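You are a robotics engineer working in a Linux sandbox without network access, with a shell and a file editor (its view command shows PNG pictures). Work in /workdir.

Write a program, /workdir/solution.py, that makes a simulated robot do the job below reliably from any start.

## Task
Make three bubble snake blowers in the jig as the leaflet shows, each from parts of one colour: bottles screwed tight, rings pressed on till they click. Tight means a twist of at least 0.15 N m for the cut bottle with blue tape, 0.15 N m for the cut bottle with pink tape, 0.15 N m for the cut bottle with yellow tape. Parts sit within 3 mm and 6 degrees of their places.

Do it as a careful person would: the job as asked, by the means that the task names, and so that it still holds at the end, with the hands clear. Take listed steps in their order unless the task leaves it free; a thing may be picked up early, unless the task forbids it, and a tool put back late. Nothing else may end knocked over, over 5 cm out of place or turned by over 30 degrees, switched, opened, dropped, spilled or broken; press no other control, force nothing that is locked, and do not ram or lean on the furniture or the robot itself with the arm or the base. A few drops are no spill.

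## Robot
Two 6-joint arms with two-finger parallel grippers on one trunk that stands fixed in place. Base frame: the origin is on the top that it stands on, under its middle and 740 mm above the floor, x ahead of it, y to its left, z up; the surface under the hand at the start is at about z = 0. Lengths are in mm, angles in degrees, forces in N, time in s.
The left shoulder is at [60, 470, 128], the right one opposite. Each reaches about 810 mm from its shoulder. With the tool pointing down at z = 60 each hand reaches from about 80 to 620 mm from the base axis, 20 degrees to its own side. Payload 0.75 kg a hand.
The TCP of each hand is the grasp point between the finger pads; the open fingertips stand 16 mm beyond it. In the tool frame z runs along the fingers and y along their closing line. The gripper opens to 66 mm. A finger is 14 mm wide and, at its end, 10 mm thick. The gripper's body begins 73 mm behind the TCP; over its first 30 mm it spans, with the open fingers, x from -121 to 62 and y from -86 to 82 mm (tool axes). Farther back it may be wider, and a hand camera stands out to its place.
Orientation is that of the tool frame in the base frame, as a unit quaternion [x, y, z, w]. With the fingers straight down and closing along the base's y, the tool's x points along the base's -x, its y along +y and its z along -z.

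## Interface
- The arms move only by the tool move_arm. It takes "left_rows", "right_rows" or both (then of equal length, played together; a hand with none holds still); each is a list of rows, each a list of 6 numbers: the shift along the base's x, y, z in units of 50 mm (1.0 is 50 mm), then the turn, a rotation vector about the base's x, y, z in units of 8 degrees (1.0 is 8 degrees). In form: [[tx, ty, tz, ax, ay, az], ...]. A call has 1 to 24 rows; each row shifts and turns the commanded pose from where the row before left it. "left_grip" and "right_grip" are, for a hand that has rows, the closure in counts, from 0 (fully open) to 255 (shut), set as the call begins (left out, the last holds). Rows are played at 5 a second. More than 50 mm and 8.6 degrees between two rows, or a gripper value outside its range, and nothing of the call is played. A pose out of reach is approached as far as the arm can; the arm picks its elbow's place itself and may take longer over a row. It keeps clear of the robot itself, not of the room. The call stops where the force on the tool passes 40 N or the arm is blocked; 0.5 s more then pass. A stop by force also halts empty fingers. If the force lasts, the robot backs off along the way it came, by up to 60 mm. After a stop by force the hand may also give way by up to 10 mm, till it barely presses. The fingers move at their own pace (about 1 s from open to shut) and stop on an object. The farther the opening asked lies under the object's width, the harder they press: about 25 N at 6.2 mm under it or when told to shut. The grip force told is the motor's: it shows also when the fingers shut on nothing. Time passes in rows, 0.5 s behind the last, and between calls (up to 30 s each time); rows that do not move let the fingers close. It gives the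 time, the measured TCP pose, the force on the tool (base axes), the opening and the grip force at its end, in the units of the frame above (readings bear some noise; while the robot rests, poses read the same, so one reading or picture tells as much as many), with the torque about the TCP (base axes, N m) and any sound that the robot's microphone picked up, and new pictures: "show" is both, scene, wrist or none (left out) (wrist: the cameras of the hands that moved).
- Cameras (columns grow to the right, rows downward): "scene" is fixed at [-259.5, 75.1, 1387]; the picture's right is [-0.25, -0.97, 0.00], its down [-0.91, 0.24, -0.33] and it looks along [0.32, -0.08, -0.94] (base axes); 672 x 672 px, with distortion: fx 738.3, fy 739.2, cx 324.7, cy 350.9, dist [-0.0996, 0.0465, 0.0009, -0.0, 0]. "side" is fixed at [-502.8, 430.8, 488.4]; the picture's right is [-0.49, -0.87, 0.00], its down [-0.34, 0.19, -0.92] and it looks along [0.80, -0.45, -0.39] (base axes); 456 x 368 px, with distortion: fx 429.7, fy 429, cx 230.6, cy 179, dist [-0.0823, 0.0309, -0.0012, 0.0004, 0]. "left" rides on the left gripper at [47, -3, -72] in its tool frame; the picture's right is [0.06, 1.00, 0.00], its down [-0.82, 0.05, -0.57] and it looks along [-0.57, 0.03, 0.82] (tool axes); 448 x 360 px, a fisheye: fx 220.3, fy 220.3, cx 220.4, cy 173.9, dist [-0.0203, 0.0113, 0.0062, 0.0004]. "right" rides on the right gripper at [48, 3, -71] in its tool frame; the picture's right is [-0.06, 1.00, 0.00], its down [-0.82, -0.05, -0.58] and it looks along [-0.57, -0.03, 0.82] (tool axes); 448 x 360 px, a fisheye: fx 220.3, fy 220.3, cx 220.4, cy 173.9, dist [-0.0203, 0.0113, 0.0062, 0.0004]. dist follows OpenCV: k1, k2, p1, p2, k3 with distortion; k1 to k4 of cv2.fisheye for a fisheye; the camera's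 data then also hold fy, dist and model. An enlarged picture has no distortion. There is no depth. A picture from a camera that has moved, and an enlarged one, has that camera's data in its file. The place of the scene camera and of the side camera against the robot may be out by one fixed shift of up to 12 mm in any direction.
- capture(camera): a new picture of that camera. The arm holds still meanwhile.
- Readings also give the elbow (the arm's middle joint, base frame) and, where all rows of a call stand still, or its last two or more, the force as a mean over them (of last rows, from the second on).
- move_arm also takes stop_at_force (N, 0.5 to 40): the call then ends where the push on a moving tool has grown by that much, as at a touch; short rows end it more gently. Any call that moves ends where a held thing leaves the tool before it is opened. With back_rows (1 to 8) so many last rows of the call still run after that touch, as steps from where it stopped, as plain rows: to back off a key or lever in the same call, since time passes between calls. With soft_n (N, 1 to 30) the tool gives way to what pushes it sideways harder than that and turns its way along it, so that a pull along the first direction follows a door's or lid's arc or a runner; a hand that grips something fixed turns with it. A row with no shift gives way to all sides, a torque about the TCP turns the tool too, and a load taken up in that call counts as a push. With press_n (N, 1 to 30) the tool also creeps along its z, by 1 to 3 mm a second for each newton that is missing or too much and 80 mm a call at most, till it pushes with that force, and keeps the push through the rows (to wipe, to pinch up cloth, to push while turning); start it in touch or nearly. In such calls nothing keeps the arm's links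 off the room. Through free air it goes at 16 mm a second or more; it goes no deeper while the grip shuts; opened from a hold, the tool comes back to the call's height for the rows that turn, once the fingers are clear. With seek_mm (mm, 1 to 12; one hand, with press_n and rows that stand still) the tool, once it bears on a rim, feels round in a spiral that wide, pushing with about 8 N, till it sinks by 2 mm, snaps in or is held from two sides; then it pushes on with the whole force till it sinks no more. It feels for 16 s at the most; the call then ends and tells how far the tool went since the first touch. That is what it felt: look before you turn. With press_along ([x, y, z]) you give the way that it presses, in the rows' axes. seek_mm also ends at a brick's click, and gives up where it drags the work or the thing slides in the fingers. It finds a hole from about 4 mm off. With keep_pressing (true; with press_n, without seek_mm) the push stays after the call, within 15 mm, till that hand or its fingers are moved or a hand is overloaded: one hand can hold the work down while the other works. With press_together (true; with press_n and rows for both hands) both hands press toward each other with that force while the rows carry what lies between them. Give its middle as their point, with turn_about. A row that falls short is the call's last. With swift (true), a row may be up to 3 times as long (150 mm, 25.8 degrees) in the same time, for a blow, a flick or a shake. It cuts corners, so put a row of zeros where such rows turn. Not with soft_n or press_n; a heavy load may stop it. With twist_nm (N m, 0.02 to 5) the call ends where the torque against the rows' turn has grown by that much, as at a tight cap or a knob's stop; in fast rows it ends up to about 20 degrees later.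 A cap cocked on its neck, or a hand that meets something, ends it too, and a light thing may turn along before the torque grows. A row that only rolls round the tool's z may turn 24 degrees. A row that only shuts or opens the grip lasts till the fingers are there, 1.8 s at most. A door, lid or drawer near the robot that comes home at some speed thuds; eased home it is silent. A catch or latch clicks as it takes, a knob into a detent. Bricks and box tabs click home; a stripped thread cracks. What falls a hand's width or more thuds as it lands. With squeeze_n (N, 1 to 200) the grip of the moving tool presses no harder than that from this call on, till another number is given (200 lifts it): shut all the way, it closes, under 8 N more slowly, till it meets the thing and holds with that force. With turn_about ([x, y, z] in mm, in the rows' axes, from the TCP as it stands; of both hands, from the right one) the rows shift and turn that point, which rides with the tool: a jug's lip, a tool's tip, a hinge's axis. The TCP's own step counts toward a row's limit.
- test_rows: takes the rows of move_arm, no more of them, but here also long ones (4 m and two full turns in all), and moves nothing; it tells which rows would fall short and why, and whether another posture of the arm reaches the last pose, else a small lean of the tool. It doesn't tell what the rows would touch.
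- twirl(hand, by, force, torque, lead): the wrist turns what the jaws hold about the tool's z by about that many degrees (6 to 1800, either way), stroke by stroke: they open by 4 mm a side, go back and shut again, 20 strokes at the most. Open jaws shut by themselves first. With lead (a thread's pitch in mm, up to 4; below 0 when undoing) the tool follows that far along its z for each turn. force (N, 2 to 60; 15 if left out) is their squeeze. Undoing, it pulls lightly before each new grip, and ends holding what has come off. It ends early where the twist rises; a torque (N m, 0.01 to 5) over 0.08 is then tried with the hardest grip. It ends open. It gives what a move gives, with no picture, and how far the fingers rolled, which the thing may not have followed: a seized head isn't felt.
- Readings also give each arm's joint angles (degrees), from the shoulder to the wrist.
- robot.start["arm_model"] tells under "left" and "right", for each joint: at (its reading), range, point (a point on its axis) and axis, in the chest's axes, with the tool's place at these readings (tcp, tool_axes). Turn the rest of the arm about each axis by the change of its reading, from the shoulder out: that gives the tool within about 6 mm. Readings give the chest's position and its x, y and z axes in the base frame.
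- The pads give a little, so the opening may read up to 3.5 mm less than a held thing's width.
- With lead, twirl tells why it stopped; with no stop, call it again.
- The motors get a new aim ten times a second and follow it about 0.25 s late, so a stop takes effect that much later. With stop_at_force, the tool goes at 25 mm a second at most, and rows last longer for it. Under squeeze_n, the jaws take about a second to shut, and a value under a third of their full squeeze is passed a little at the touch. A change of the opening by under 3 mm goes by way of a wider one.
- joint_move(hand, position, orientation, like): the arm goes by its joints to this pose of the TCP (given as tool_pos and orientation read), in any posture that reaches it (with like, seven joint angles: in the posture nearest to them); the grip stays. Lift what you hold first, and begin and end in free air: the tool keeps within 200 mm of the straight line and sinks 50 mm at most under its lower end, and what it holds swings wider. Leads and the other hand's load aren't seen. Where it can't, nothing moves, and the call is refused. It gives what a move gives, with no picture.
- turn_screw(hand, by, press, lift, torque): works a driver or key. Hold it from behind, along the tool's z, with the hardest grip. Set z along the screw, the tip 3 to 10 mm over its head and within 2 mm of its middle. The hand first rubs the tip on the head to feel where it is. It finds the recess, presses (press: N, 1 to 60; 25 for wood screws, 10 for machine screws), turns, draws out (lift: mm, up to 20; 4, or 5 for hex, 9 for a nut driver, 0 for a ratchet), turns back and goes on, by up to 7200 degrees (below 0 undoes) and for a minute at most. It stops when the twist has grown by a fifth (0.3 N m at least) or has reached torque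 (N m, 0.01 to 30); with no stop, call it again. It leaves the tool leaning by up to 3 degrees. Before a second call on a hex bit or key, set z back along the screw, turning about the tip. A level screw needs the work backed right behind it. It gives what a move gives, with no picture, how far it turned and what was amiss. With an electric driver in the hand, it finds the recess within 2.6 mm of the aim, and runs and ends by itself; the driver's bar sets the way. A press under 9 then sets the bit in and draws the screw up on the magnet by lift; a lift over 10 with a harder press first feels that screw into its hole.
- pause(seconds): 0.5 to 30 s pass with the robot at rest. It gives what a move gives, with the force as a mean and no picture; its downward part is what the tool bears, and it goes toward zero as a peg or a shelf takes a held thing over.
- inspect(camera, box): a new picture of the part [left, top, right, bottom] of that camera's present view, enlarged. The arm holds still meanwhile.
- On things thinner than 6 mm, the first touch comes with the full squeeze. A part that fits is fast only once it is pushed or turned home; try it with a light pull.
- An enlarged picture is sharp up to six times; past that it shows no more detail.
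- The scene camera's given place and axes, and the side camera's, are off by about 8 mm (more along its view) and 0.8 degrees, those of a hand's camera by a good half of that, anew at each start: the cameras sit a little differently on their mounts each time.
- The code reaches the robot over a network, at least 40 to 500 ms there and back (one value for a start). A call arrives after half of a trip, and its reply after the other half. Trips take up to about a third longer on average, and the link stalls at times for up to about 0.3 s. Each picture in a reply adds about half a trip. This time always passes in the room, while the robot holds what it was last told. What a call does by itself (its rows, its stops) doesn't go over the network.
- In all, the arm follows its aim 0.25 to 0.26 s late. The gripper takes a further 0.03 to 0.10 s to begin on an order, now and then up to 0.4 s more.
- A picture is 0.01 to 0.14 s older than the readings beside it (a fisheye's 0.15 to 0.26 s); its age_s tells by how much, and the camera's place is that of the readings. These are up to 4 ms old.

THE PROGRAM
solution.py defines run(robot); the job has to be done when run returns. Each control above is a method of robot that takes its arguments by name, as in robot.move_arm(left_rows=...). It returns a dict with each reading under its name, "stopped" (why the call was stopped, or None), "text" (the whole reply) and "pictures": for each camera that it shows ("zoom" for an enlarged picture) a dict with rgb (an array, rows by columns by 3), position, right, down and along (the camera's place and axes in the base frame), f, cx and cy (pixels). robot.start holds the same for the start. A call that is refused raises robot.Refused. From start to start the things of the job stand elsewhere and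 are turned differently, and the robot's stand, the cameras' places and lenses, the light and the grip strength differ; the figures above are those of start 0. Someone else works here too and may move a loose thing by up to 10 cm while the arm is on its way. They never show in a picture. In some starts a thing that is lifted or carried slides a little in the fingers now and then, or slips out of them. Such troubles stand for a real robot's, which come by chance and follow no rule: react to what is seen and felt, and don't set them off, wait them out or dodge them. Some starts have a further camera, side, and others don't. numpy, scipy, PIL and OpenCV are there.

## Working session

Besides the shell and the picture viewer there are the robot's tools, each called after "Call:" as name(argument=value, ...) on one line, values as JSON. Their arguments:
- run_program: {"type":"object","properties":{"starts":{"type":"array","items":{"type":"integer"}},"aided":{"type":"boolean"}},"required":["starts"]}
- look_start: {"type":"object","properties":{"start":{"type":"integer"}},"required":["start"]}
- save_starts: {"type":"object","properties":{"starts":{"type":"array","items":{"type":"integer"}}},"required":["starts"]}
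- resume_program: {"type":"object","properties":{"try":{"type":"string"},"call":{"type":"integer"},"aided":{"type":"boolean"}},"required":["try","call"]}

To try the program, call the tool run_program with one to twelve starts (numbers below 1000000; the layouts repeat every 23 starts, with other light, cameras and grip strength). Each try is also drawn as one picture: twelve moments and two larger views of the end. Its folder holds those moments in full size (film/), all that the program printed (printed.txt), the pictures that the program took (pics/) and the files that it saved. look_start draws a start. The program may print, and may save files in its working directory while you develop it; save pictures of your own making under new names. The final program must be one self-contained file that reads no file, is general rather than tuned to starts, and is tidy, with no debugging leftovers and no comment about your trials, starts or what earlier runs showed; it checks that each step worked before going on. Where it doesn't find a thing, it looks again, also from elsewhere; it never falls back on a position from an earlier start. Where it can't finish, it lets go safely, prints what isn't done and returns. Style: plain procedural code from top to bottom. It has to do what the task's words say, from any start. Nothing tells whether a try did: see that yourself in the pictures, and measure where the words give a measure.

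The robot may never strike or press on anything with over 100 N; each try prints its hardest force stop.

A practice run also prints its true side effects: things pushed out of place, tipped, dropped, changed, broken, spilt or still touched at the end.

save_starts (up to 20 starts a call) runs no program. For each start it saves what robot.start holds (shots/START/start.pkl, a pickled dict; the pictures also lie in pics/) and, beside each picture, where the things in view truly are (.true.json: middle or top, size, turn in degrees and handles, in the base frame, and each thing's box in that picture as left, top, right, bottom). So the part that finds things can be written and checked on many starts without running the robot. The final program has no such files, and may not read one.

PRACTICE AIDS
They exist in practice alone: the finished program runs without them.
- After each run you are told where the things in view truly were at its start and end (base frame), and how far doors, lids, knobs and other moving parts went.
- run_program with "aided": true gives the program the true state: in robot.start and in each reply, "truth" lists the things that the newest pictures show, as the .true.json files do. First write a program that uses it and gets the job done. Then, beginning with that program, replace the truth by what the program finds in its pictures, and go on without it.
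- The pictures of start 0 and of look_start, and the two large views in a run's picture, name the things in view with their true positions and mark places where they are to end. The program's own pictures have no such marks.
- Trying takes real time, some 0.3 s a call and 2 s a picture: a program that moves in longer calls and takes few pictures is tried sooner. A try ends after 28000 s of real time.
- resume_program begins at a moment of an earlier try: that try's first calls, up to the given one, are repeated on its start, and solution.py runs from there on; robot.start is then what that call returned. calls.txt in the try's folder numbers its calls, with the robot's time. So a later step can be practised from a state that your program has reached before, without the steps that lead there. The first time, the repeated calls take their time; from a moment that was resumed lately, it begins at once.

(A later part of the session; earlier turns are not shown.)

```bash
cd /workdir && for s in 0 2 3 5 8 10; do echo "== $s"; grep "fit0.* bottle-" runs/025_start$s/log.txt | cut -c1-215; done
```

```text
== 0
    fit0169 pick bottle-blue sup 0.35 match 0.49 moved [-0.2 -1.5  0.6] [0.  0.3 3.7] -> [487.5 258.5  -0.5] lean [0.3 0. ] yaw 3.7 TRUE [488 256  58] tilt 0 err [-0.1  2.6 -0.5]
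    fit0179 measure_in_hand bottle-blue sup 0.26 match 0.33 moved [ 0.7  3.  -0.2] [ 0.7 -0.5 -2.8] -> [306.7   9.1  71.7] lean [-0.1 -1.8] yaw 95.4 TRUE [306   4 132] tilt 1 err [ 0.6  3.3 -2.4]
    fit0182 measure_in_hand bottle-blue sup 0.25 match 0.55 moved [ 1.6 -1.7  1.1] [-0.1 -0.6  1.5] -> [239.8 164.8  36. ] lean [ 0.9 -1.6] yaw -38.2 TRUE [240 162  95] tilt 2 err [ 0.7  1.2 -1. ]
    fit0192 stands_at bottle-blue sup 0.33 match 0.47 moved [-1.6  1.1  1. ] [0.1 0.2 0.6] -> [239.6 163.4   1. ] lean [ 0.2 -0.1] yaw -39.5 TRUE [239 161  58] tilt 0 err [0.9 2.3 1. ]
    fit0195 pick bottle-blue sup 0.33 match 0.53 moved [-0.6 -0.2 -0. ] [ 0.1  0.3 -0.8] -> [239.  163.2   0.9] lean [ 0.3 -0.1] yaw -40.3 TRUE [239 161  58] tilt 0 err [0.3 2.1 0.9]
    fit0207 measure_in_hand bottle-blue sup 0.27 match 0.34 moved [ 0.7  2.8 -2.1] [ 0.6 -0.7 -4.7] -> [309.2   8.7  71.2] lean [-0.3 -1.9] yaw 93.5 TRUE [308   4 132] tilt 1 err [ 0.9  2.9 -2.9]
    fit0210 measure_in_hand bottle-blue sup 0.24 match 0.56 moved [ 1.2 -1.5 -0.2] [-0.2 -0.1  0.1] -> [238.2 164.3  34. ] lean [ 1.5 -1.5] yaw -39.5 TRUE [239 161  92] tilt 2 err [ 0.8  1.7 -0. ]
    fit0225 stands_at bottle-blue sup 0.33 match 0.49 moved [-2.4  2.1  1. ] [0.  0.3 1.2] -> [237.6 166.4   1. ] lean [ 0.3 -0. ] yaw -38.6 TRUE [238 164  58] tilt 0 err [-0.1  2.4  1. ]
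    fit0228 pick bottle-blue sup 0.32 match 0.52 moved [-0.1 -0.2 -0.6] [ 0.1  0.3 -1.6] -> [237.5 166.3   0.4] lean [ 0.3 -0.1] yaw -40.2 TRUE [238 164  58] tilt 0 err [-0.2  2.1  0.4]
    fit0239 measure_in_hand bottle-blue sup 0.28 match 0.38 moved [ 0.1  3.7 -0.7] [ 0.7 -0.3 -2.8] -> [307.1  11.7  73.3] lean [ 0.3 -2.1] yaw 95.6 TRUE [306   6 134] tilt 1 err [ 1.5  3.6 -2.7]
    fit0278 stands_at bottle-blue sup 0.35 match 0.48 moved [ 0.7 -1.1  0.5] [ 0.3 -0.1  0.2] -> [306.4   7.   45. ] lean [-0.1 -0.3] yaw 98.3 TRUE [305   5 103] tilt 0 err [ 1.3  1.7 -0. ]
    fit0281 pick bottle-pink sup 0.36 match 0.51 moved [ 1.1 -1.   0.4] [ 0.3 -0.2  3.9] -> [399.5  64.   -0.3] lean [-0.1 -0.3] yaw 0.2 TRUE [397  62  58] tilt 0 err [ 2.4  1.6 -0.3]
    fit0297 measure_in_hand bottle-pink sup 0.24 match 0.63 moved [ 0.  -0.9 -2.9] [-0.4 -0.7  3.9] -> [150.9   1.6  38.3] lean [-0.8  0.2] yaw -16.1 TRUE [148   2  99] tilt 0 err [ 2.1 -0.2 -2.7]
    fit0306 stands_at bottle-pink sup 0.35 match 0.54 moved [-0.7  2.2  0.8] [ 0.4 -0.1  0.7] -> [148.4   3.1   0.8] lean [-0.1 -0.4] yaw -19.5 TRUE [147   2  58] tilt 0 err [1.3 0.7 0.8]
    fit0310 pick bottle-pink sup 0.37 match 0.53 moved [-1.6  1.8 -2.5] [-0.1  0.1 -4.2] -> [146.8   4.9  -1.7] lean [0.1 0.1] yaw -23.7 TRUE [147   2  58] tilt 0 err [-0.   3.  -1.7]
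    fit0319 measure_in_hand bottle-pink sup 0.26 match 0.44 moved [-0.5  0.5 -1.7] [ 0.5  0.6 -1.3] -> [ 306.2 -100.6   87.4] lean [ 0.7 -0.7] yaw 95.0 TRUE [ 306 -104  148] tilt 1 err [ 0.9  2.7 -2.6]
    fit0349 stands_at bottle-pink sup 0.34 match 0.40 moved [ 1.   1.5 -2.6] [-0.  -0.1 -1. ] -> [307.2 -97.2  45.1] lean [-0.1  0. ] yaw 95.3 TRUE [ 305 -100  103] tilt 0 err [2.  2.9 0.1]
    fit0353 pick bottle-yellow sup 0.34 match 0.58 moved [ 1.5 -1.2  1.8] [-0.1 -0.2 -1.3] -> [400.1 144.9  14.3] lean [-0.2  0.1] yaw -1.2 TRUE [398 143  72] tilt 0 err [1.8 2.  0.3]
    fit0361 measure_in_hand bottle-yellow sup 0.23 match 0.59 moved [ 1.6  3.3 -2.6] [ 0.6 -0.5 -1.3] -> [153.3   3.7  38.7] lean [-0.4 -0.4] yaw -41.3 TRUE [151   3  99] tilt 0 err [ 1.9  0.3 -2.3]
    fit0376 stands_at bottle-yellow sup 0.34 match 0.54 moved [-0.4  2.   0.9] [ 0.2 -0.6  0.9] -> [150.5   0.7   0.9] lean [-0.6 -0.2] yaw -39.3 TRUE [148   0  58] tilt 0 err [1.9 0.5 0.9]
    fit0380 pick bottle-yellow sup 0.38 match 0.49 moved [-2.7  1.9 -2.2] [-0.1  0.1 -3.7] -> [147.9   2.6  -1.3] lean [0.1 0.1] yaw -43.0 TRUE [148   0  58] tilt 0 err [ 0.   2.7 -1.3]
    fit0389 measure_in_hand bottle-yellow sup 0.26 match 0.56 moved [ 1.6  1.4 -0.8] [ 0.1 -0.6  2.2] -> [ 308.3 -205.5   86. ] lean [-0.6 -0.1] yaw 68.9 TRUE [ 306 -208  145] tilt 0 err [ 1.7  2.5 -1. ]
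    fit0426 stands_at bottle-yellow sup 0.32 match 0.56 moved [ 2.5  2.  -0.8] [ 0.2 -0.7  0.1] -> [ 308.5 -201.5   45.5] lean [-0.7 -0.2] yaw 67.0 TRUE [ 305 -205  103] tilt 0 err [2.8 3.3 0.5]
    fit0439 sight_seat bottle-yellow sup 0.21 match 0.05 moved [-0.9  1.4 -0.1] [ 0.6 -0.3  0.1] -> [ 307.6 -200.1   45.3] lean [-0.3 -0.6] yaw 67.0 TRUE [ 305 -205  103] tilt 0 err [2.3 4.3 0.3]
    fit0463 sight_seat bottle-yellow sup 0.18 match 0.06 moved [-0.1  0.1 -1.3] [-0.2 -0.7 -0.2] -> [ 308.4 -201.3   44.2] lean [-0.7  0.2] yaw 66.8 TRUE [ 305 -205  103] tilt 0 err [ 2.7  3.8 -0.8]
    fit0485 sight_seat bottle-yellow sup 0.19 match 0.06 moved [-0.5  0.9 -0.2] [ 0.5 -0.5  0.1] -> [ 308.  -200.6   45.3] lean [-0.5 -0.5] yaw 67.1 TRUE [ 305 -205  103] tilt 0 err [2.6 3.9 0.3]
    fit0511 sight_seat bottle-yellow sup 0.17 match 0.03 moved [-0.7  1.1  0.1] [ 0.5 -0.3  0.2] -> [ 307.8 -200.4   45.5] lean [-0.3 -0.5] yaw 67.2 TRUE [ 305 -205  103] tilt 0 err [2.5 4.1 0.5]
    fit0534 sight_seat bottle-yellow sup 0.18 match 0.04 moved [-0.5  1.3 -0.2] [ 0.6 -0.5  0.1] -> [ 308.  -200.2   45.2] lean [-0.5 -0.6] yaw 67.1 TRUE [ 305 -205  103] tilt 0 err [2.5 4.2 0.2]
    fit0562 sight_seat bottle-yellow sup 0.17 match 0.06 moved [ 0.6  0.7 -0.5] [ 0.5 -0.6  0.1] -> [ 309.1 -200.8   45. ] lean [-0.6 -0.5] yaw 67.1 TRUE [ 305 -205  103] tilt 0 err [ 3.5  3.7 -0. ]
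== 2
    fit0172 pick bottle-pink sup 0.26 match 0.42 moved [-0.2 -0.   2.1] [-0.   0.2 -0.2] -> [359.1 117.5   0.2] lean [0.2 0. ] yaw -0.2 TRUE [362 118  58] tilt 0 err [-2.7 -0.4  0.2]
    fit0184 measure_in_hand bottle-pink sup 0.25 match 0.55 moved [ 0.1  3.6 -5. ] [ 1.3 -0.6  0.8] -> [298.8 103.9  81.9] lean [-0.8 -1.5] yaw 123.9 TRUE [302 102 144] tilt 0 err [-4.   0.3 -4.2]
    fit0217 stands_at bottle-pink sup 0.28 match 0.43 moved [ 2.6 -0.8 -0.4] [ 0.1 -0.5 -0.2] -> [303.6  98.8  45. ] lean [-0.5 -0.1] yaw 123.0 TRUE [305 100 103] tilt 0 err [-1.9 -1.3 -0. ]
    fit0220 pick bottle-yellow sup 0.32 match 0.54 moved [3.  1.3 2.6] [ 0.1 -0.2 -0.4] -> [229.5 315.4  -0.1] lean [-0.2 -0.1] yaw 3.2 TRUE [233 316  58] tilt 0 err [-3.7 -0.7 -0.2]
    fit0228 measure_in_hand bottle-yellow sup 0.22 match 0.60 moved [ 0.5 -2.  -2.1] [ 0.2 -0.1 -0.8] -> [135.7  76.3  35.2] lean [ 0.3 -0.5] yaw -40.8 TRUE [137  79  96] tilt 1 err [-1.1 -3.2 -2.8]
    fit0236 stands_at bottle-yellow sup 0.29 match 0.56 moved [-0.6  1.3  0.5] [ 0.3 -0.4  0.6] -> [134.   76.    0.5] lean [-0.4 -0.3] yaw -39.4 TRUE [135  78  58] tilt 0 err [-1.4 -2.3  0.5]
    fit0239 pick bottle-yellow sup 0.30 match 0.55 moved [ 0.1  0.4 -0.5] [ 0.3 -0.4  0.4] -> [134.1  76.4   0. ] lean [-0.4 -0.3] yaw -39.0 TRUE [135  78  58] tilt 0 err [-1.3 -1.9  0. ]
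    fit0247 measure_in_hand bottle-yellow sup 0.22 match 0.57 moved [ 1.5 -2.5 -0.6] [-0.4 -0.4 -1.5] -> [136.2  71.8  41.3] lean [-0.4  0.6] yaw -41.6 TRUE [137  76 102] tilt 1 err [-1.2 -3.6 -2.7]
    fit0262 stands_at bottle-yellow sup 0.29 match 0.55 moved [-0.3  1.1 -0.1] [ 0.3 -0.5  0.1] -> [134.   76.3  -0.1] lean [-0.5 -0.3] yaw -39.5 TRUE [135  78  58] tilt 0 err [-1.4 -1.9 -0.1]
    fit0265 pick bottle-yellow sup 0.29 match 0.56 moved [ 0.2 -0.1 -0. ] [ 0.2 -0.5 -0.2] -> [134.2  76.3  -0.1] lean [-0.5 -0.2] yaw -39.7 TRUE [135  78  58] tilt 0 err [-1.2 -1.9 -0.1]
    fit0277 measure_in_hand bottle-yellow sup 0.22 match 0.56 moved [ 0.6 -0.8 -1. ] [ 0.3 -0.4  0.9] -> [136.7  73.1  39.6] lean [-0.9 -0.1] yaw -39.0 TRUE [137  76 101] tilt 0 err [-1.2 -2.9 -3.4]
    fit0289 stands_at bottle-yellow sup 0.29 match 0.55 moved [-0.6  0.7 -0.1] [ 0.2 -0.4  0.3] -> [133.5  75.6  -0.1] lean [-0.4 -0.2] yaw -39.8 TRUE [135  78  58] tilt 0 err [-2.  -2.6 -0.1]
    fit0292 pick bottle-yellow sup 0.29 match 0.55 moved [-0.1 -0.   0.2] [ 0.3 -0.4  0. ] -> [133.4  75.6   0. ] lean [-0.4 -0.3] yaw -39.8 TRUE [135  78  58] tilt 0 err [-2.  -2.7  0. ]
    fit0301 measure_in_hand bottle-yellow sup 0.22 match 0.59 moved [ 0.7  0.3 -3.8] [ 0.3 -0.5  1.8] -> [135.8  74.5  37.6] lean [-0.5 -0.2] yaw -38.1 TRUE [137  77  98] tilt 0 err [-1.7 -2.7 -2.4]
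    fit0316 stands_at bottle-yellow sup 0.29 match 0.52 moved [-0.7  0.7  0.1] [ 0.3 -0.4  0.6] -> [133.9  74.6   0.1] lean [-0.4 -0.3] yaw -39.7 TRUE [135  77  58] tilt 0 err [-1.5 -2.7  0.1]
    fit0319 pick bottle-yellow sup 0.29 match 0.56 moved [-0.2  0.1 -0.2] [ 0.3 -0.4  0. ] -> [133.8  74.7  -0.1] lean [-0.4 -0.3] yaw -39.7 TRUE [135  77  58] tilt 0 err [-1.6 -2.6 -0.1]
    fit0326 measure_in_hand bottle-yellow sup 0.22 match 0.59 moved [ 1.4 -1.1 -0.9] [ 0.1 -0.7  0.7] -> [135.6  74.3  40.5] lean [-0.8  0.1] yaw -39.5 TRUE [136  78 101] tilt 0 err [-1.2 -3.5 -2.5]
    fit0341 stands_at bottle-yellow sup 0.29 match 0.56 moved [-0.9  1.2  0.1] [ 0.4 -0.4  0.7] -> [132.7  78.4   0.1] lean [-0.4 -0.4] yaw -39.5 TRUE [134  80  58] tilt 0 err [-1.6 -2.   0.1]
    fit0344 pick bottle-yellow sup 0.29 match 0.58 moved [ 0.2 -0.5 -0. ] [ 0.3 -0.5 -0. ] -> [133.   77.9   0.1] lean [-0.5 -0.3] yaw -39.5 TRUE [134  80  58] tilt 0 err [-1.5 -2.4  0.1]
    fit0352 measure_in_hand bottle-yellow sup 0.21 match 0.58 moved [ 2.  -0.9 -1.1] [ 0.3 -0.3 -3.1] -> [138.1  74.3  39.5] lean [-0.4  0. ] yaw -43.0 TRUE [139  78 101] tilt 0 err [-1.2 -3.7 -3.5]
    fit0362 stands_at bottle-yellow sup 0.29 match 0.57 moved [-0.2  1.2 -0. ] [ 0.3 -0.5  0.3] -> [134.3  77.2  -0. ] lean [-0.5 -0.3] yaw -39.5 TRUE [135  79  58] tilt 0 err [-1.3 -2.1 -0. ]
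    fit0365 pick bottle-yellow sup 0.29 match 0.55 moved [-0.3  0.6  0.2] [ 0.3 -0.4  0.2] -> [134.   77.8   0.2] lean [-0.4 -0.3] yaw -39.3 TRUE [135  79  58] tilt 0 err [-1.4 -1.6  0.2]
    fit0374 measure_in_hand bottle-yellow sup 0.20 match 0.57 moved [ 1.8  0.7 -3.5] [ 0.2 -0.4 -2.7] -> [135.4  74.5  39.2] lean [-0.6 -0.1] yaw -42.4 TRUE [136  78 101] tilt 0 err [-1.2 -3.6 -3.8]
    fit0384 stands_at bottle-yellow sup 0.29 match 0.51 moved [-0.4  3.   0.4] [ 0.3 -0.5  0.5] -> [134.4  80.2   0.4] lean [-0.5 -0.3] yaw -39.5 TRUE [136  82  58] tilt 0 err [-2.1 -2.1  0.4]
    fit0387 pick bottle-yellow sup 0.29 match 0.55 moved [-0.   0.1 -0.5] [ 0.4 -0.4  0.1] -> [134.3  80.3  -0.1] lean [-0.4 -0.4] yaw -39.4 TRUE [136  82  58] tilt 0 err [-2.1 -2.1 -0.1]
== 3
    fit0194 pick bottle-blue sup 0.19 match 0.75 moved [-0.6 -0.8 -1.4] [ 4.2 -1.1 -0.4] -> [ 82.5 125.4  23.2] lean [52.8 22.3] yaw -86.9 TRUE [156 160  24] tilt 90 err [-20.1 -12.    0.5]
    fit0205 measure_in_hand bottle-blue sup 0.17 match 0.45 moved [-1.8 -2.  -1.6] [-0.1  0.4 -0.2] -> [401.  414.9  37.6] lean [2.3 0.1] yaw 38.5 TRUE [402 422 117] tilt 179 err [  1.3  -6.9 -21.4]
    fit0209 measure_in_hand bottle-blue sup 0.18 match 0.58 moved [-1.3  0.9 -2.8] [-0.2  0.5  1.1] -> [117.9 199.2  31. ] lean [ 1.1 -1.1] yaw -39.0 TRUE [119 199 111] tilt 179 err [  0.   -0.9 -22. ]
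    fit0220 stands_at bottle-blue sup 0.10 match 0.45 moved [  9.1   1.2 -11.7] [ 2.3 -2.9 -0.4] -> [129.4 196.5 -11.7] lean [-2.9 -2.3] yaw -40.6 TRUE [124 196  58] tilt 180 err [  2.5  -1.8 -11.8]
    fit0246 pick bottle-pink sup 0.33 match 0.47 moved [1.  0.2 0.4] [0.6 0.1 3. ] -> [347.3 361.8   0.6] lean [ 0.2 -0.6] yaw 0.7 TRUE [344 366  58] tilt 0 err [ 3.4 -4.8  0.6]
    fit0261 measure_in_hand bottle-pink sup 0.24 match 0.59 moved [ 2.2 -1.7 -1.4] [-0.5 -0.6 -1. ] -> [210.1 -44.9  30.6] lean [-0.4  0. ] yaw -61.3 TRUE [211 -40  92] tilt 0 err [-1.3 -4.9 -3.4]
    fit0270 stands_at bottle-pink sup 0.32 match 0.51 moved [-0.3  2.1  0.1] [ 0.5 -0.7  0.6] -> [210.3 -42.7   0.1] lean [-0.7 -0.5] yaw -59.3 TRUE [211 -40  58] tilt 0 err [-1.3 -3.2  0.1]
    fit0293 pick bottle-pink sup 0.29 match 0.54 moved [-1.2 -0.3  2.4] [-0.1 -0.4 -3.9] -> [208.9 -41.9   1.2] lean [-0.4  0.1] yaw -3.9 TRUE [211 -40  58] tilt 0 err [-2.6 -1.8  1.2]
    fit0303 measure_in_hand bottle-pink sup 0.29 match 0.54 moved [-0.6  1.  -0.2] [ 0.2 -0.2  0.9] -> [306.8 -52.1  87.6] lean [-0.2 -0.4] yaw 120.3 TRUE [309 -48 145] tilt 0 err [-2.5 -4.5  0.6]
    fit0341 stands_at bottle-pink sup 0.27 match 0.43 moved [ 0.8 -0.1  0.7] [-0.4 -0.2 -0.5] -> [303.2 -53.2  47.2] lean [-0.2  0.4] yaw 119.1 TRUE [305 -50 103] tilt 0 err [-2.1 -2.8  2.2]
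    fit0365 pick bottle-yellow sup 0.23 match 0.74 moved [-0.4 -2.4 -0.5] [-0.3  0.7  0.6] -> [365.6 246.   25.5] lean [-57.2  -2.8] yaw -42.0 TRUE [305 250  24] tilt 90 err [ 2.7 -6.8  1.1]
    fit0373 measure_in_hand bottle-yellow sup 0.26 match 0.81 moved [ 3.2 -2.5 -4.1] [-0.1 -1.  -1.2] -> [213.  -44.1  30.2] lean [-0.3 -1.6] yaw -39.8 TRUE [211 -39  91] tilt 2 err [ 1.7 -6.7 -2.8]
    fit0381 stands_at bottle-yellow sup 0.15 match 0.44 moved [-6.7  6.7 -1.3] [2.5 3.6 0.3] -> [204.6 -38.4  -1.3] lean [ 3.6 -2.4] yaw -40.6 TRUE [206 -34  58] tilt 0 err [ 2.3 -6.9 -1.4]
    fit0389 pick bottle-yellow sup 0.31 match 0.52 moved [-1.5  1.5  3.1] [0.3 0.1 1.4] -> [203.4 -35.6   1.2] lean [ 0.1 -0.3] yaw 19.6 TRUE [206 -34  58] tilt 0 err [-2.5 -1.9  1.2]
    fit0399 measure_in_hand bottle-yellow sup 0.27 match 0.52 moved [ 2.2  0.  -0.3] [ 0.3 -0.4 -4.2] -> [ 303.7 -162.7   85.4] lean [-0.1 -0.2] yaw 128.1 TRUE [ 307 -158  143] tilt 0 err [-3.4 -4.9  0.4]
    fit0433 stands_at bottle-yellow sup 0.29 match 0.48 moved [2.  1.2 2.1] [ 0.2 -0.7  0.1] -> [ 303.3 -157.7   46.4] lean [-0.7 -0.2] yaw 132.2 TRUE [ 305 -155  103] tilt 0 err [-2.4 -3.   1.4]
    fit0437 pick bottle-blue sup 0.25 match 0.66 moved [ 0.8 -0.9  2.2] [-1.2  0.7 -0.1] -> [152.3  41.7  23.5] lean [-12.4  55.9] yaw 21.9 TRUE [139 103  24] tilt 90 err [ 0.7 -4.7  0.6]
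    fit0446 measure_in_hand bottle-blue sup 0.24 match 0.47 moved [-0.5 -0.4 -1.9] [ 0.4  0.2 -2.4] -> [226.5 165.1  36.6] lean [-0.3 -1.4] yaw 177.7 TRUE [227 167  97] tilt 2 err [-0.8 -3.4 -2.4]
    fit0456 stands_at bottle-blue sup 0.32 match 0.48 moved [ 2.5 -0.8 -0.1] [-0.1 -0.  -0.2] -> [226.  165.9  -0.1] lean [-0.   0.1] yaw -179.7 TRUE [226 169  58] tilt 0 err [ 0.  -3.  -0.1]
    fit0459 pick bottle-blue sup 0.29 match 0.42 moved [ 0.4 -0.1  0.1] [0.4 0.5 1.3] -> [226.4 165.7   0.1] lean [ 0.5 -0.4] yaw -178.4 TRUE [226 169  58] tilt 0 err [ 0.9 -3.6  0.1]
    fit0470 measure_in_hand bottle-blue sup 0.23 match 0.23 moved [ 0.7  2.7 -1.4] [ 0.8 -0.8 -1.6] -> [303.   53.2  76.7] lean [-0.1 -1.9] yaw -41.3 TRUE [305  55 137] tilt 1 err [-2.1 -3.8 -2.3]
    fit0473 measure_in_hand bottle-blue sup 0.23 match 0.48 moved [ 2.2 -3.9 -0.9] [-0.5 -0.7 -0.7] -> [121.5 132.9  35.1] lean [ 0.6 -1.8] yaw 159.6 TRUE [121 135  95] tilt 2 err [ 1.1 -3.9 -2. ]
    fit0482 stands_at bottle-blue sup 0.29 match 0.45 moved [-1.4  2.1  0.5] [0.6 0.2 0.4] -> [118.4 139.3   0.5] lean [ 0.2 -0.6] yaw 160.4 TRUE [118 141  58] tilt 0 err [ 0.6 -2.2  0.5]
    fit0485 pick bottle-blue sup 0.30 match 0.48 moved [-0.1  0.5 -0.4] [0.6 0.2 1.3] -> [118.3 139.8   0.1] lean [ 0.2 -0.6] yaw 161.8 TRUE [118 141  58] tilt 0 err [ 0.5 -1.8  0.1]
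    fit0496 measure_in_hand bottle-blue sup 0.22 match 0.24 moved [ 1.2  2.8 -1.2] [ 1.1 -0.9 -1.8] -> [305.7  52.7  76.2] lean [-0.5 -2.2] yaw -41.5 TRUE [307  54 137] tilt 2 err [-1.8 -3.5 -2.9]
    fit0499 measure_in_hand bottle-blue sup 0.22 match 0.49 moved [ 1.5 -3.3 -0.6] [-0.7 -0.6  0.4] -> [122.1 132.9  35.7] lean [ 0.7 -1.2] yaw 161.2 TRUE [122 135  96] tilt 2 err [ 0.7 -3.3 -2.3]
    fit0514 stands_at bottle-blue sup 0.30 match 0.41 moved [-0.8  1.6  0.2] [0.5 0.3 0.3] -> [119.6 136.2   0.2] lean [ 0.3 -0.5] yaw 160.4 TRUE [119 138  58] tilt 0 err [ 0.9 -2.3  0.2]
    fit0517 pick bottle-blue sup 0.29 match 0.46 moved [0.  0.  0.2] [0.5 0.2 1.1] -> [119.6 136.2   0.4] lean [ 0.2 -0.5] yaw 161.4 TRUE [119 138  58] tilt 0 err [ 0.9 -2.3  0.4]
    fit0529 measure_in_hand bottle-blue sup 0.23 match 0.21 moved [ 0.3  1.7 -1.1] [ 0.6 -1.1 -3.2] -> [303.5  54.2  75.6] lean [-0.5 -1.8] yaw -43.2 TRUE [305  56 136] tilt 1 err [-2.  -3.7 -2.4]
    fit0532 measure_in_hand bottle-blue sup 0.23 match 0.49 moved [ 2.4 -2.3 -2. ] [-0.3 -0.3 -2.5] -> [122.6 133.3  35.2] lean [ 1.1 -2.1] yaw 158.3 TRUE [123 135  95] tilt 2 err [ 0.8 -3.8 -1.9]
    fit0541 stands_at bottle-blue sup 0.30 match 0.50 moved [-2.   1.1  0.2] [0.5 0.3 1.4] -> [118.3 134.5   0.2] lean [ 0.3 -0.5] yaw 161.5 TRUE [118 137  58] tilt 0 err [ 0.7 -3.   0.2]
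    fit0544 pick bottle-blue sup 0.30 match 0.48 moved [ 0.6  0.4 -0.1] [0.5 0.  0.6] -> [118.9 135.    0.2] lean [ 0.  -0.5] yaw 162.1 TRUE [118 137  58] tilt 0 err [ 0.9 -2.6  0.2]
    fit0555 measure_in_hand bottle-blue sup 0.21 match 0.22 moved [ 0.7  1.9 -1.7] [ 0.8 -0.9 -2.6] -> [305.2  53.1  77.5] lean [-0.9 -1.8] yaw -42.2 TRUE [306  55 138] tilt 1 err [-1.7 -3.8 -2.6]
    fit0558 measure_in_hand bottle-blue sup 0.23 match 0.51 moved [ 1.7 -3.3 -1. ] [-0.7 -0.5 -0.5] -> [120.  133.9  33.8] lean [ 0.4 -1.3] yaw 159.8 TRUE [119 137  94] tilt 1 err [ 1.3 -4.4 -2.2]
    fit0572 stands_at bottle-blue sup 0.30 match 0.45 moved [-1.3  2.1  0.4] [0.5 0.3 0.3] -> [116.4 136.7   0.4] lean [ 0.3 -0.5] yaw 160.6 TRUE [116 139  58] tilt 0 err [ 0.6 -2.8  0.4]
    fit0575 pick bottle-blue sup 0.30 match 0.51 moved [ 0.4 -0.  -0.3] [0.4 0.1 0.9] -> [116.8 136.7   0.2] lean [ 0.1 -0.4] yaw 161.5 TRUE [116 139  58] tilt 0 err [ 1.  -2.7  0.2]
    fit0586 measure_in_hand bottle-blue sup 0.22 match 0.23 moved [-0.4  2.9 -0.5] [ 0.9 -0.5 -2.4] -> [303.9  53.4  78.8] lean [-0.2 -2.3] yaw -41.9 TRUE [306  54 139] tilt 2 err [-2.4 -2.9 -2.3]
    fit0589 measure_in_hand bottle-blue sup 0.23 match 0.47 moved [ 2.1 -3.1 -3.2] [-0.6 -0.7 -0.2] -> [121.1 134.4  33.1] lean [ 0.4 -1.8] yaw 160.2 TRUE [120 136  93] tilt 2 err [ 1.5 -3.4 -1.9]
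    fit0604 stands_at bottle-blue sup 0.28 match 0.41 moved [-1.2  1.7  0.2] [0.5 0.2 0.4] -> [118.  137.6   0.2] lean [ 0.2 -0.5] yaw 160.9 TRUE [118 140  58] tilt 0 err [ 0.2 -3.   0.2]
    fit0607 pick bottle-blue sup 0.29 match 0.48 moved [ 0.2 -0.1 -0.2] [0.4 0.2 0.7] -> [118.2 137.4   0.1] lean [ 0.2 -0.4] yaw 161.6 TRUE [118 140  58] tilt 0 err [ 0.4 -3.   0.1]
    fit0618 measure_in_hand bottle-blue sup 0.23 match 0.22 moved [ 0.2  0.8 -2.3] [ 0.5 -0.4 -0.2] -> [304.5  51.5  75.8] lean [-0.2 -1.5] yaw -40.1 TRUE [307  53 137] tilt 1 err [-2.6 -3.1 -3.2]
    fit0621 measure_in_hand bottle-blue sup 0.23 match 0.50 moved [ 2.  -1.  -2.5] [ 0.1 -0.6 -0.5] -> [121.5 135.5  32.2] lean [ 0.1 -2.1] yaw 160.1 TRUE [120 137  92] tilt 2 err [ 1.6 -3.7 -1.8]
    fit0630 stands_at bottle-blue sup 0.30 match 0.45 moved [-1.2  1.2  0.1] [0.6 0.1 0.5] -> [118.7 137.    0.1] lean [ 0.1 -0.6] yaw 160.6 TRUE [118 139  58] tilt 0 err [ 0.8 -2.6  0.1]
    fit0633 pick bottle-blue sup 0.29 match 0.47 moved [-0.1 -0.3  0.1] [0.4 0.2 1.5] -> [118.6 136.8   0.2] lean [ 0.2 -0.4] yaw 162.1 TRUE [118 139  58] tilt 0 err [ 0.8 -2.7  0.2]
    fit0647 measure_in_hand bottle-blue sup 0.21 match 0.23 moved [-0.7  2.6 -0. ] [ 0.5 -0.2 -2.1] -> [302.6  53.1  80.6] lean [ 0.3 -1.6] yaw -41.6 TRUE [305  55 140] tilt 2 err [-2.1 -3.6 -1.4]
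== 5
    fit0372 pick bottle-blue sup 0.29 match 0.34 moved [ 1.2  1.6 -0.2] [0.5 0.  0.8] -> [ 372.6 -190.5   -1.5] lean [ 0.  -0.5] yaw 2.5 TRUE [ 366 -194   58] tilt 0 err [ 6.6  3.1 -1.5]
    fit0378 pick bottle-blue sup 0.28 match 0.33 moved [-1.2  0.6  1.2] [ 0.2 -0.1  0.2] -> [ 369.7 -192.     0.2] lean [-0.1 -0.2] yaw 0.2 TRUE [ 366 -194   58] tilt 0 err [3.6 1.8 0.2]
    fit0384 pick bottle-blue sup 0.29 match 0.35 moved [-1.   3.4  0.3] [ 0.4 -0.4 -0.2] -> [ 369.9 -189.7   -0.4] lean [-0.4 -0.4] yaw -0.2 TRUE [ 366 -194   58] tilt 0 err [ 3.5  3.9 -0.4]
    fit0390 pick bottle-blue sup 0.29 match 0.36 moved [-3.5  2.2 -0.4] [ 0.   0.1 -1.6] -> [ 367.4 -190.7   -1.1] lean [ 0.1 -0. ] yaw -1.7 TRUE [ 366 -194   58] tilt 0 err [ 1.5  3.3 -1.1]
    fit0403 measure_in_hand bottle-blue sup 0.27 match 0.52 moved [-0.8 -0.3  3.6] [-0.1  0.5  0.9] -> [303.2   7.7  79.5] lean [1.1 1.4] yaw 163.1 TRUE [302  10 136] tilt 2 err [ 2.3 -0.9  1.5]
    fit0442 stands_at bottle-blue sup 0.28 match 0.24 moved [ 4.3  0.8 -1.2] [ 0.7 -0.2  0.7] -> [308.    7.9  47.3] lean [-0.2 -0.7] yaw 162.8 TRUE [305   5 103] tilt 0 err [2.7 2.2 2.3]
    fit0468 pick bottle-pink sup 0.25 match 0.13 moved [-2.8 -1.1  1.6] [-0.  -0.3 -1. ] -> [196.6 289.3  -1.5] lean [-0.3  0. ] yaw -10.6 TRUE [200 288  58] tilt 0 err [-3.7  1.3 -1.5]
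    fit0494 pick bottle-pink sup 0.24 match 0.14 moved [-3.3 -1.8  2.3] [-0.  -0.4 -1.9] -> [196.  288.8  -1. ] lean [-0.4  0. ] yaw -5.5 TRUE [200 288  58] tilt 0 err [-4.4  0.8 -1. ]
== 8
== 10
    fit0168 pick bottle-blue sup 0.30 match 0.41 moved [-0.6 -0.2  1.4] [-0.1  0.   0. ] -> [396.5  84.7   0.6] lean [0.  0.1] yaw 3.9 TRUE [395  87  58] tilt 0 err [ 1.5 -2.1  0.6]
    fit0178 measure_in_hand bottle-blue sup 0.24 match 0.32 moved [ 1.1 -0.5 -3. ] [ 0.6 -0.2  2.3] -> [306.1 103.9  80.3] lean [-0.7 -0.6] yaw 146.2 TRUE [305 104 142] tilt 1 err [ 0.4 -0.7 -3.8]
    fit0181 measure_in_hand bottle-blue sup 0.23 match 0.49 moved [-0.7 -0.9 -2.9] [-0.6  0.1  1. ] -> [158.  -12.8  34.9] lean [ 1.7 -2.3] yaw -19.1 TRUE [159 -13  98] tilt 4 err [ 0.7 -2.2 -5.2]
    fit0192 stands_at bottle-blue sup 0.30 match 0.42 moved [-0.7  2.5 -1.1] [0.2 0.  0.2] -> [164.3 -12.4  -1.1] lean [ 0.  -0.2] yaw -19.8 TRUE [164 -12  58] tilt 0 err [ 0.3 -0.6 -1.1]
    fit0195 pick bottle-blue sup 0.31 match 0.45 moved [ 0.1 -0.6  0.2] [ 0.  -0.   0.4] -> [164.4 -13.   -0.8] lean [-0. -0.] yaw -19.5 TRUE [164 -12  58] tilt 0 err [ 0.4 -1.1 -0.8]
    fit0207 measure_in_hand bottle-blue sup 0.23 match 0.34 moved [0.8 1.1 0.1] [ 0.5 -0.4 -0.2] -> [307.  106.6  83.8] lean [-0.8 -0.6] yaw 144.1 TRUE [306 107 144] tilt 1 err [ 0.2 -1.1 -2.2]
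    fit0210 measure_in_hand bottle-blue sup 0.23 match 0.54 moved [ 0.4 -2.7 -2.2] [-0.8 -0.3  0.7] -> [162.  -14.2  34.5] lean [ 1.3 -2.3] yaw -19.4 TRUE [162 -15  97] tilt 4 err [ 1.3 -1.5 -4.6]
    fit0217 stands_at bottle-blue sup 0.31 match 0.45 moved [-1.   1.4 -1.4] [0.1 0.  0.3] -> [164.2 -14.   -1.4] lean [ 0.  -0.1] yaw -19.9 TRUE [164 -13  58] tilt 0 err [ 0.2 -1.  -1.4]
    fit0220 pick bottle-blue sup 0.31 match 0.46 moved [ 0.2  0.5 -0.2] [ 0.1  0.  -0.1] -> [164.4 -13.5  -1.6] lean [ 0.  -0.1] yaw -20.1 TRUE [164 -13  58] tilt 0 err [ 0.5 -0.6 -1.6]
    fit0238 measure_in_hand bottle-blue sup 0.24 match 0.32 moved [ 1.   3.  -1.4] [ 1.4 -0.5  0.1] -> [306.2 106.   82. ] lean [-0.6 -1.6] yaw 144.5 TRUE [305 105 143] tilt 0 err [ 0.5 -0.5 -3. ]
    fit0241 measure_in_hand bottle-blue sup 0.23 match 0.48 moved [ 0.8 -4.6 -0.9] [-1.4 -0.5  0.7] -> [162.  -15.5  37.5] lean [ 1.1 -1.2] yaw -19.3 TRUE [162 -15 100] tilt 3 err [ 1.1 -1.7 -4.5]
    fit0256 stands_at bottle-blue sup 0.29 match 0.41 moved [-2.4  3.  -1.1] [0.2 0.  0.2] -> [162.3  -8.4  -1.1] lean [ 0.  -0.2] yaw -19.7 TRUE [162  -8  58] tilt 0 err [ 0.3 -0.6 -1.1]
    fit0259 pick bottle-blue sup 0.31 match 0.47 moved [ 0.5  0.6 -0.5] [ 0.2 -0.1  0.1] -> [162.7  -7.8  -1.6] lean [-0.1 -0.2] yaw -19.5 TRUE [162  -8  58] tilt 0 err [ 0.6 -0.1 -1.6]
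    fit0270 measure_in_hand bottle-blue sup 0.23 match 0.36 moved [2.  2.6 1.1] [ 1.2 -0.5  0.6] -> [307.6 106.8  85. ] lean [-0.8 -1.1] yaw 144.9 TRUE [306 106 146] tilt 0 err [ 0.9 -0.3 -3. ]
    fit0273 measure_in_hand bottle-blue sup 0.22 match 0.52 moved [ 0.2 -2.7  0.5] [-0.9 -0.4  0.8] -> [162.4 -13.1  37.6] lean [ 1.6 -1.8] yaw -19.0 TRUE [163 -13 100] tilt 3 err [ 1.1 -1.9 -4.4]
    fit0286 stands_at bottle-blue sup 0.31 match 0.44 moved [-0.5  2.3 -1. ] [0.1 0.  0.2] -> [164.4 -12.3  -1. ] lean [ 0.  -0.1] yaw -19.7 TRUE [164 -12  58] tilt 0 err [ 0.5 -0.5 -1. ]
    fit0289 pick bottle-blue sup 0.31 match 0.46 moved [-0.1  0.2 -0.6] [0.1 0.  0.2] -> [164.4 -12.1  -1.6] lean [ 0.  -0.1] yaw -19.6 TRUE [164 -12  58] tilt 0 err [ 0.4 -0.2 -1.6]
    fit0304 measure_in_hand bottle-blue sup 0.23 match 0.32 moved [ 0.8  2.2 -1. ] [ 1.2 -0.5 -0.1] -> [305.5 106.7  81.2] lean [-0.6 -1.4] yaw 144.1 TRUE [305 106 142] tilt 0 err [-0.1 -0.8 -2.8]
    fit0307 measure_in_hand bottle-blue sup 0.23 match 0.49 moved [ 1.1 -2.4 -1.3] [-0.7 -0.8  0.4] -> [162.  -14.2  35.2] lean [ 1.1 -1.9] yaw -19.4 TRUE [163 -15  97] tilt 3 err [ 0.1 -1.2 -3.8]
    fit0315 stands_at bottle-blue sup 0.31 match 0.42 moved [-1.5  0.7 -1.4] [ 0.2 -0.   0.8] -> [163.2 -13.3  -1.4] lean [ 0.  -0.2] yaw -19.1 TRUE [162 -13  58] tilt 0 err [ 1.2 -0.5 -1.4]
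    fit0318 pick bottle-blue sup 0.31 match 0.48 moved [-0.   0.5 -0.3] [ 0.2 -0.   0.5] -> [163.1 -12.7  -1.7] lean [-0.  -0.2] yaw -18.6 TRUE [162 -13  58] tilt 0 err [ 1.1  0.1 -1.7]
    fit0329 measure_in_hand bottle-blue sup 0.23 match 0.33 moved [-1.1  0.9 -2.7] [0.7 0.  0.3] -> [303.7 105.2  79.6] lean [-0.3 -0.8] yaw 144.4 TRUE [303 105 141] tilt 1 err [ 0.3 -0.6 -3.4]
    fit0332 measure_in_hand bottle-blue sup 0.22 match 0.51 moved [ 1.8 -0.5 -3.3] [-0.3 -0.6 -0.6] -> [162.9 -12.5  34.3] lean [ 1.  -2.7] yaw -19.7 TRUE [163 -14  97] tilt 3 err [ 1.  -1.3 -4.8]
    fit0347 stands_at bottle-blue sup 0.30 match 0.42 moved [-1.3  1.5 -1.5] [0.1 0.  0.1] -> [163.6 -11.3  -1.5] lean [ 0.  -0.1] yaw -19.8 TRUE [163 -11  58] tilt 0 err [ 0.7 -0.4 -1.5]
    fit0350 pick bottle-blue sup 0.31 match 0.47 moved [ 0.   0.3 -0.2] [ 0.2 -0.   0.3] -> [163.6 -10.9  -1.7] lean [-0.  -0.2] yaw -19.4 TRUE [163 -11  58] tilt 0 err [ 0.6 -0.1 -1.7]
    fit0364 measure_in_hand bottle-blue sup 0.23 match 0.38 moved [ 1.  -0.4  0. ] [ 0.1 -0.5 -0.3] -> [306.  104.2  83.8] lean [-0.7 -0. ] yaw 143.8 TRUE [305 105 145] tilt 1 err [ 0.3 -0.8 -3.2]
    fit0367 measure_in_hand bottle-blue sup 0.23 match 0.53 moved [ 1.3 -2.8 -0.4] [-0.7 -0.1 -0.8] -> [161.8 -12.8  36.4] lean [ 1.6 -2.2] yaw -20.7 TRUE [162 -13  99] tilt 4 err [ 1.4 -2.  -4.7]
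    fit0382 stands_at bottle-blue sup 0.29 match 0.41 moved [-1.7  3.3 -1.4] [ 0.1  0.  -0.2] -> [162.4 -10.8  -1.4] lean [ 0.  -0.1] yaw -20.2 TRUE [162 -10  58] tilt 0 err [ 0.4 -0.9 -1.4]
    fit0385 pick bottle-blue sup 0.31 match 0.43 moved [-0.4  0.6 -0.3] [0.2 0.  0.4] -> [161.9 -10.2  -1.7] lean [ 0.  -0.2] yaw -19.7 TRUE [162 -10  58] tilt 0 err [-0.1 -0.4 -1.7]
    fit0398 measure_in_hand bottle-blue sup 0.24 match 0.30 moved [-0.2  0.4 -7.5] [ 0.8 -0.6  0.9] -> [305.5 104.6  76. ] lean [-1.  -0.9] yaw 145.2 TRUE [304 104 137] tilt 0 err [ 0.4 -0.4 -3. ]
```

```bash
cd /workdir && python3 mont.py tmp/a.png 4 0.8 runs/025_start0/fit0179.jpg runs/025_start0/fit0439.jpg runs/025_start3/fit0194.jpg runs/025_start3/fit0220.jpg runs/025_start5/fit0468.jpg runs/025_start3/fit0470.jpg runs/025_start3/fit0381.jpg runs/025_start3/fit0365.jpg && cat mont.py
```

```text
import sys, numpy as np
from PIL import Image, ImageDraw
def mont(files, out, cols=2, scale=1.0, label=True):
    ims=[Image.open(f).convert('RGB') for f in files]
    ims=[i.resize((int(i.width*scale),int(i.height*scale)),Image.LANCZOS) for i in ims]
    w=max(i.width for i in ims); h=max(i.height for i in ims)
    rows=(len(ims)+cols-1)//cols
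    M=Image.new('RGB',(w*cols,h*rows))
    for k,i in enumerate(ims):
        if label: ImageDraw.Draw(i).text((3,3),'/'.join(files[k].split('/')[-3:]),fill=(255,255,0))
        M.paste(i,((k%cols)*w,(k//cols)*h))
    M.save(out)
if __name__=='__main__':
    mont(sys.argv[4:],sys.argv[1],int(sys.argv[2]),float(sys.argv[3]))
```

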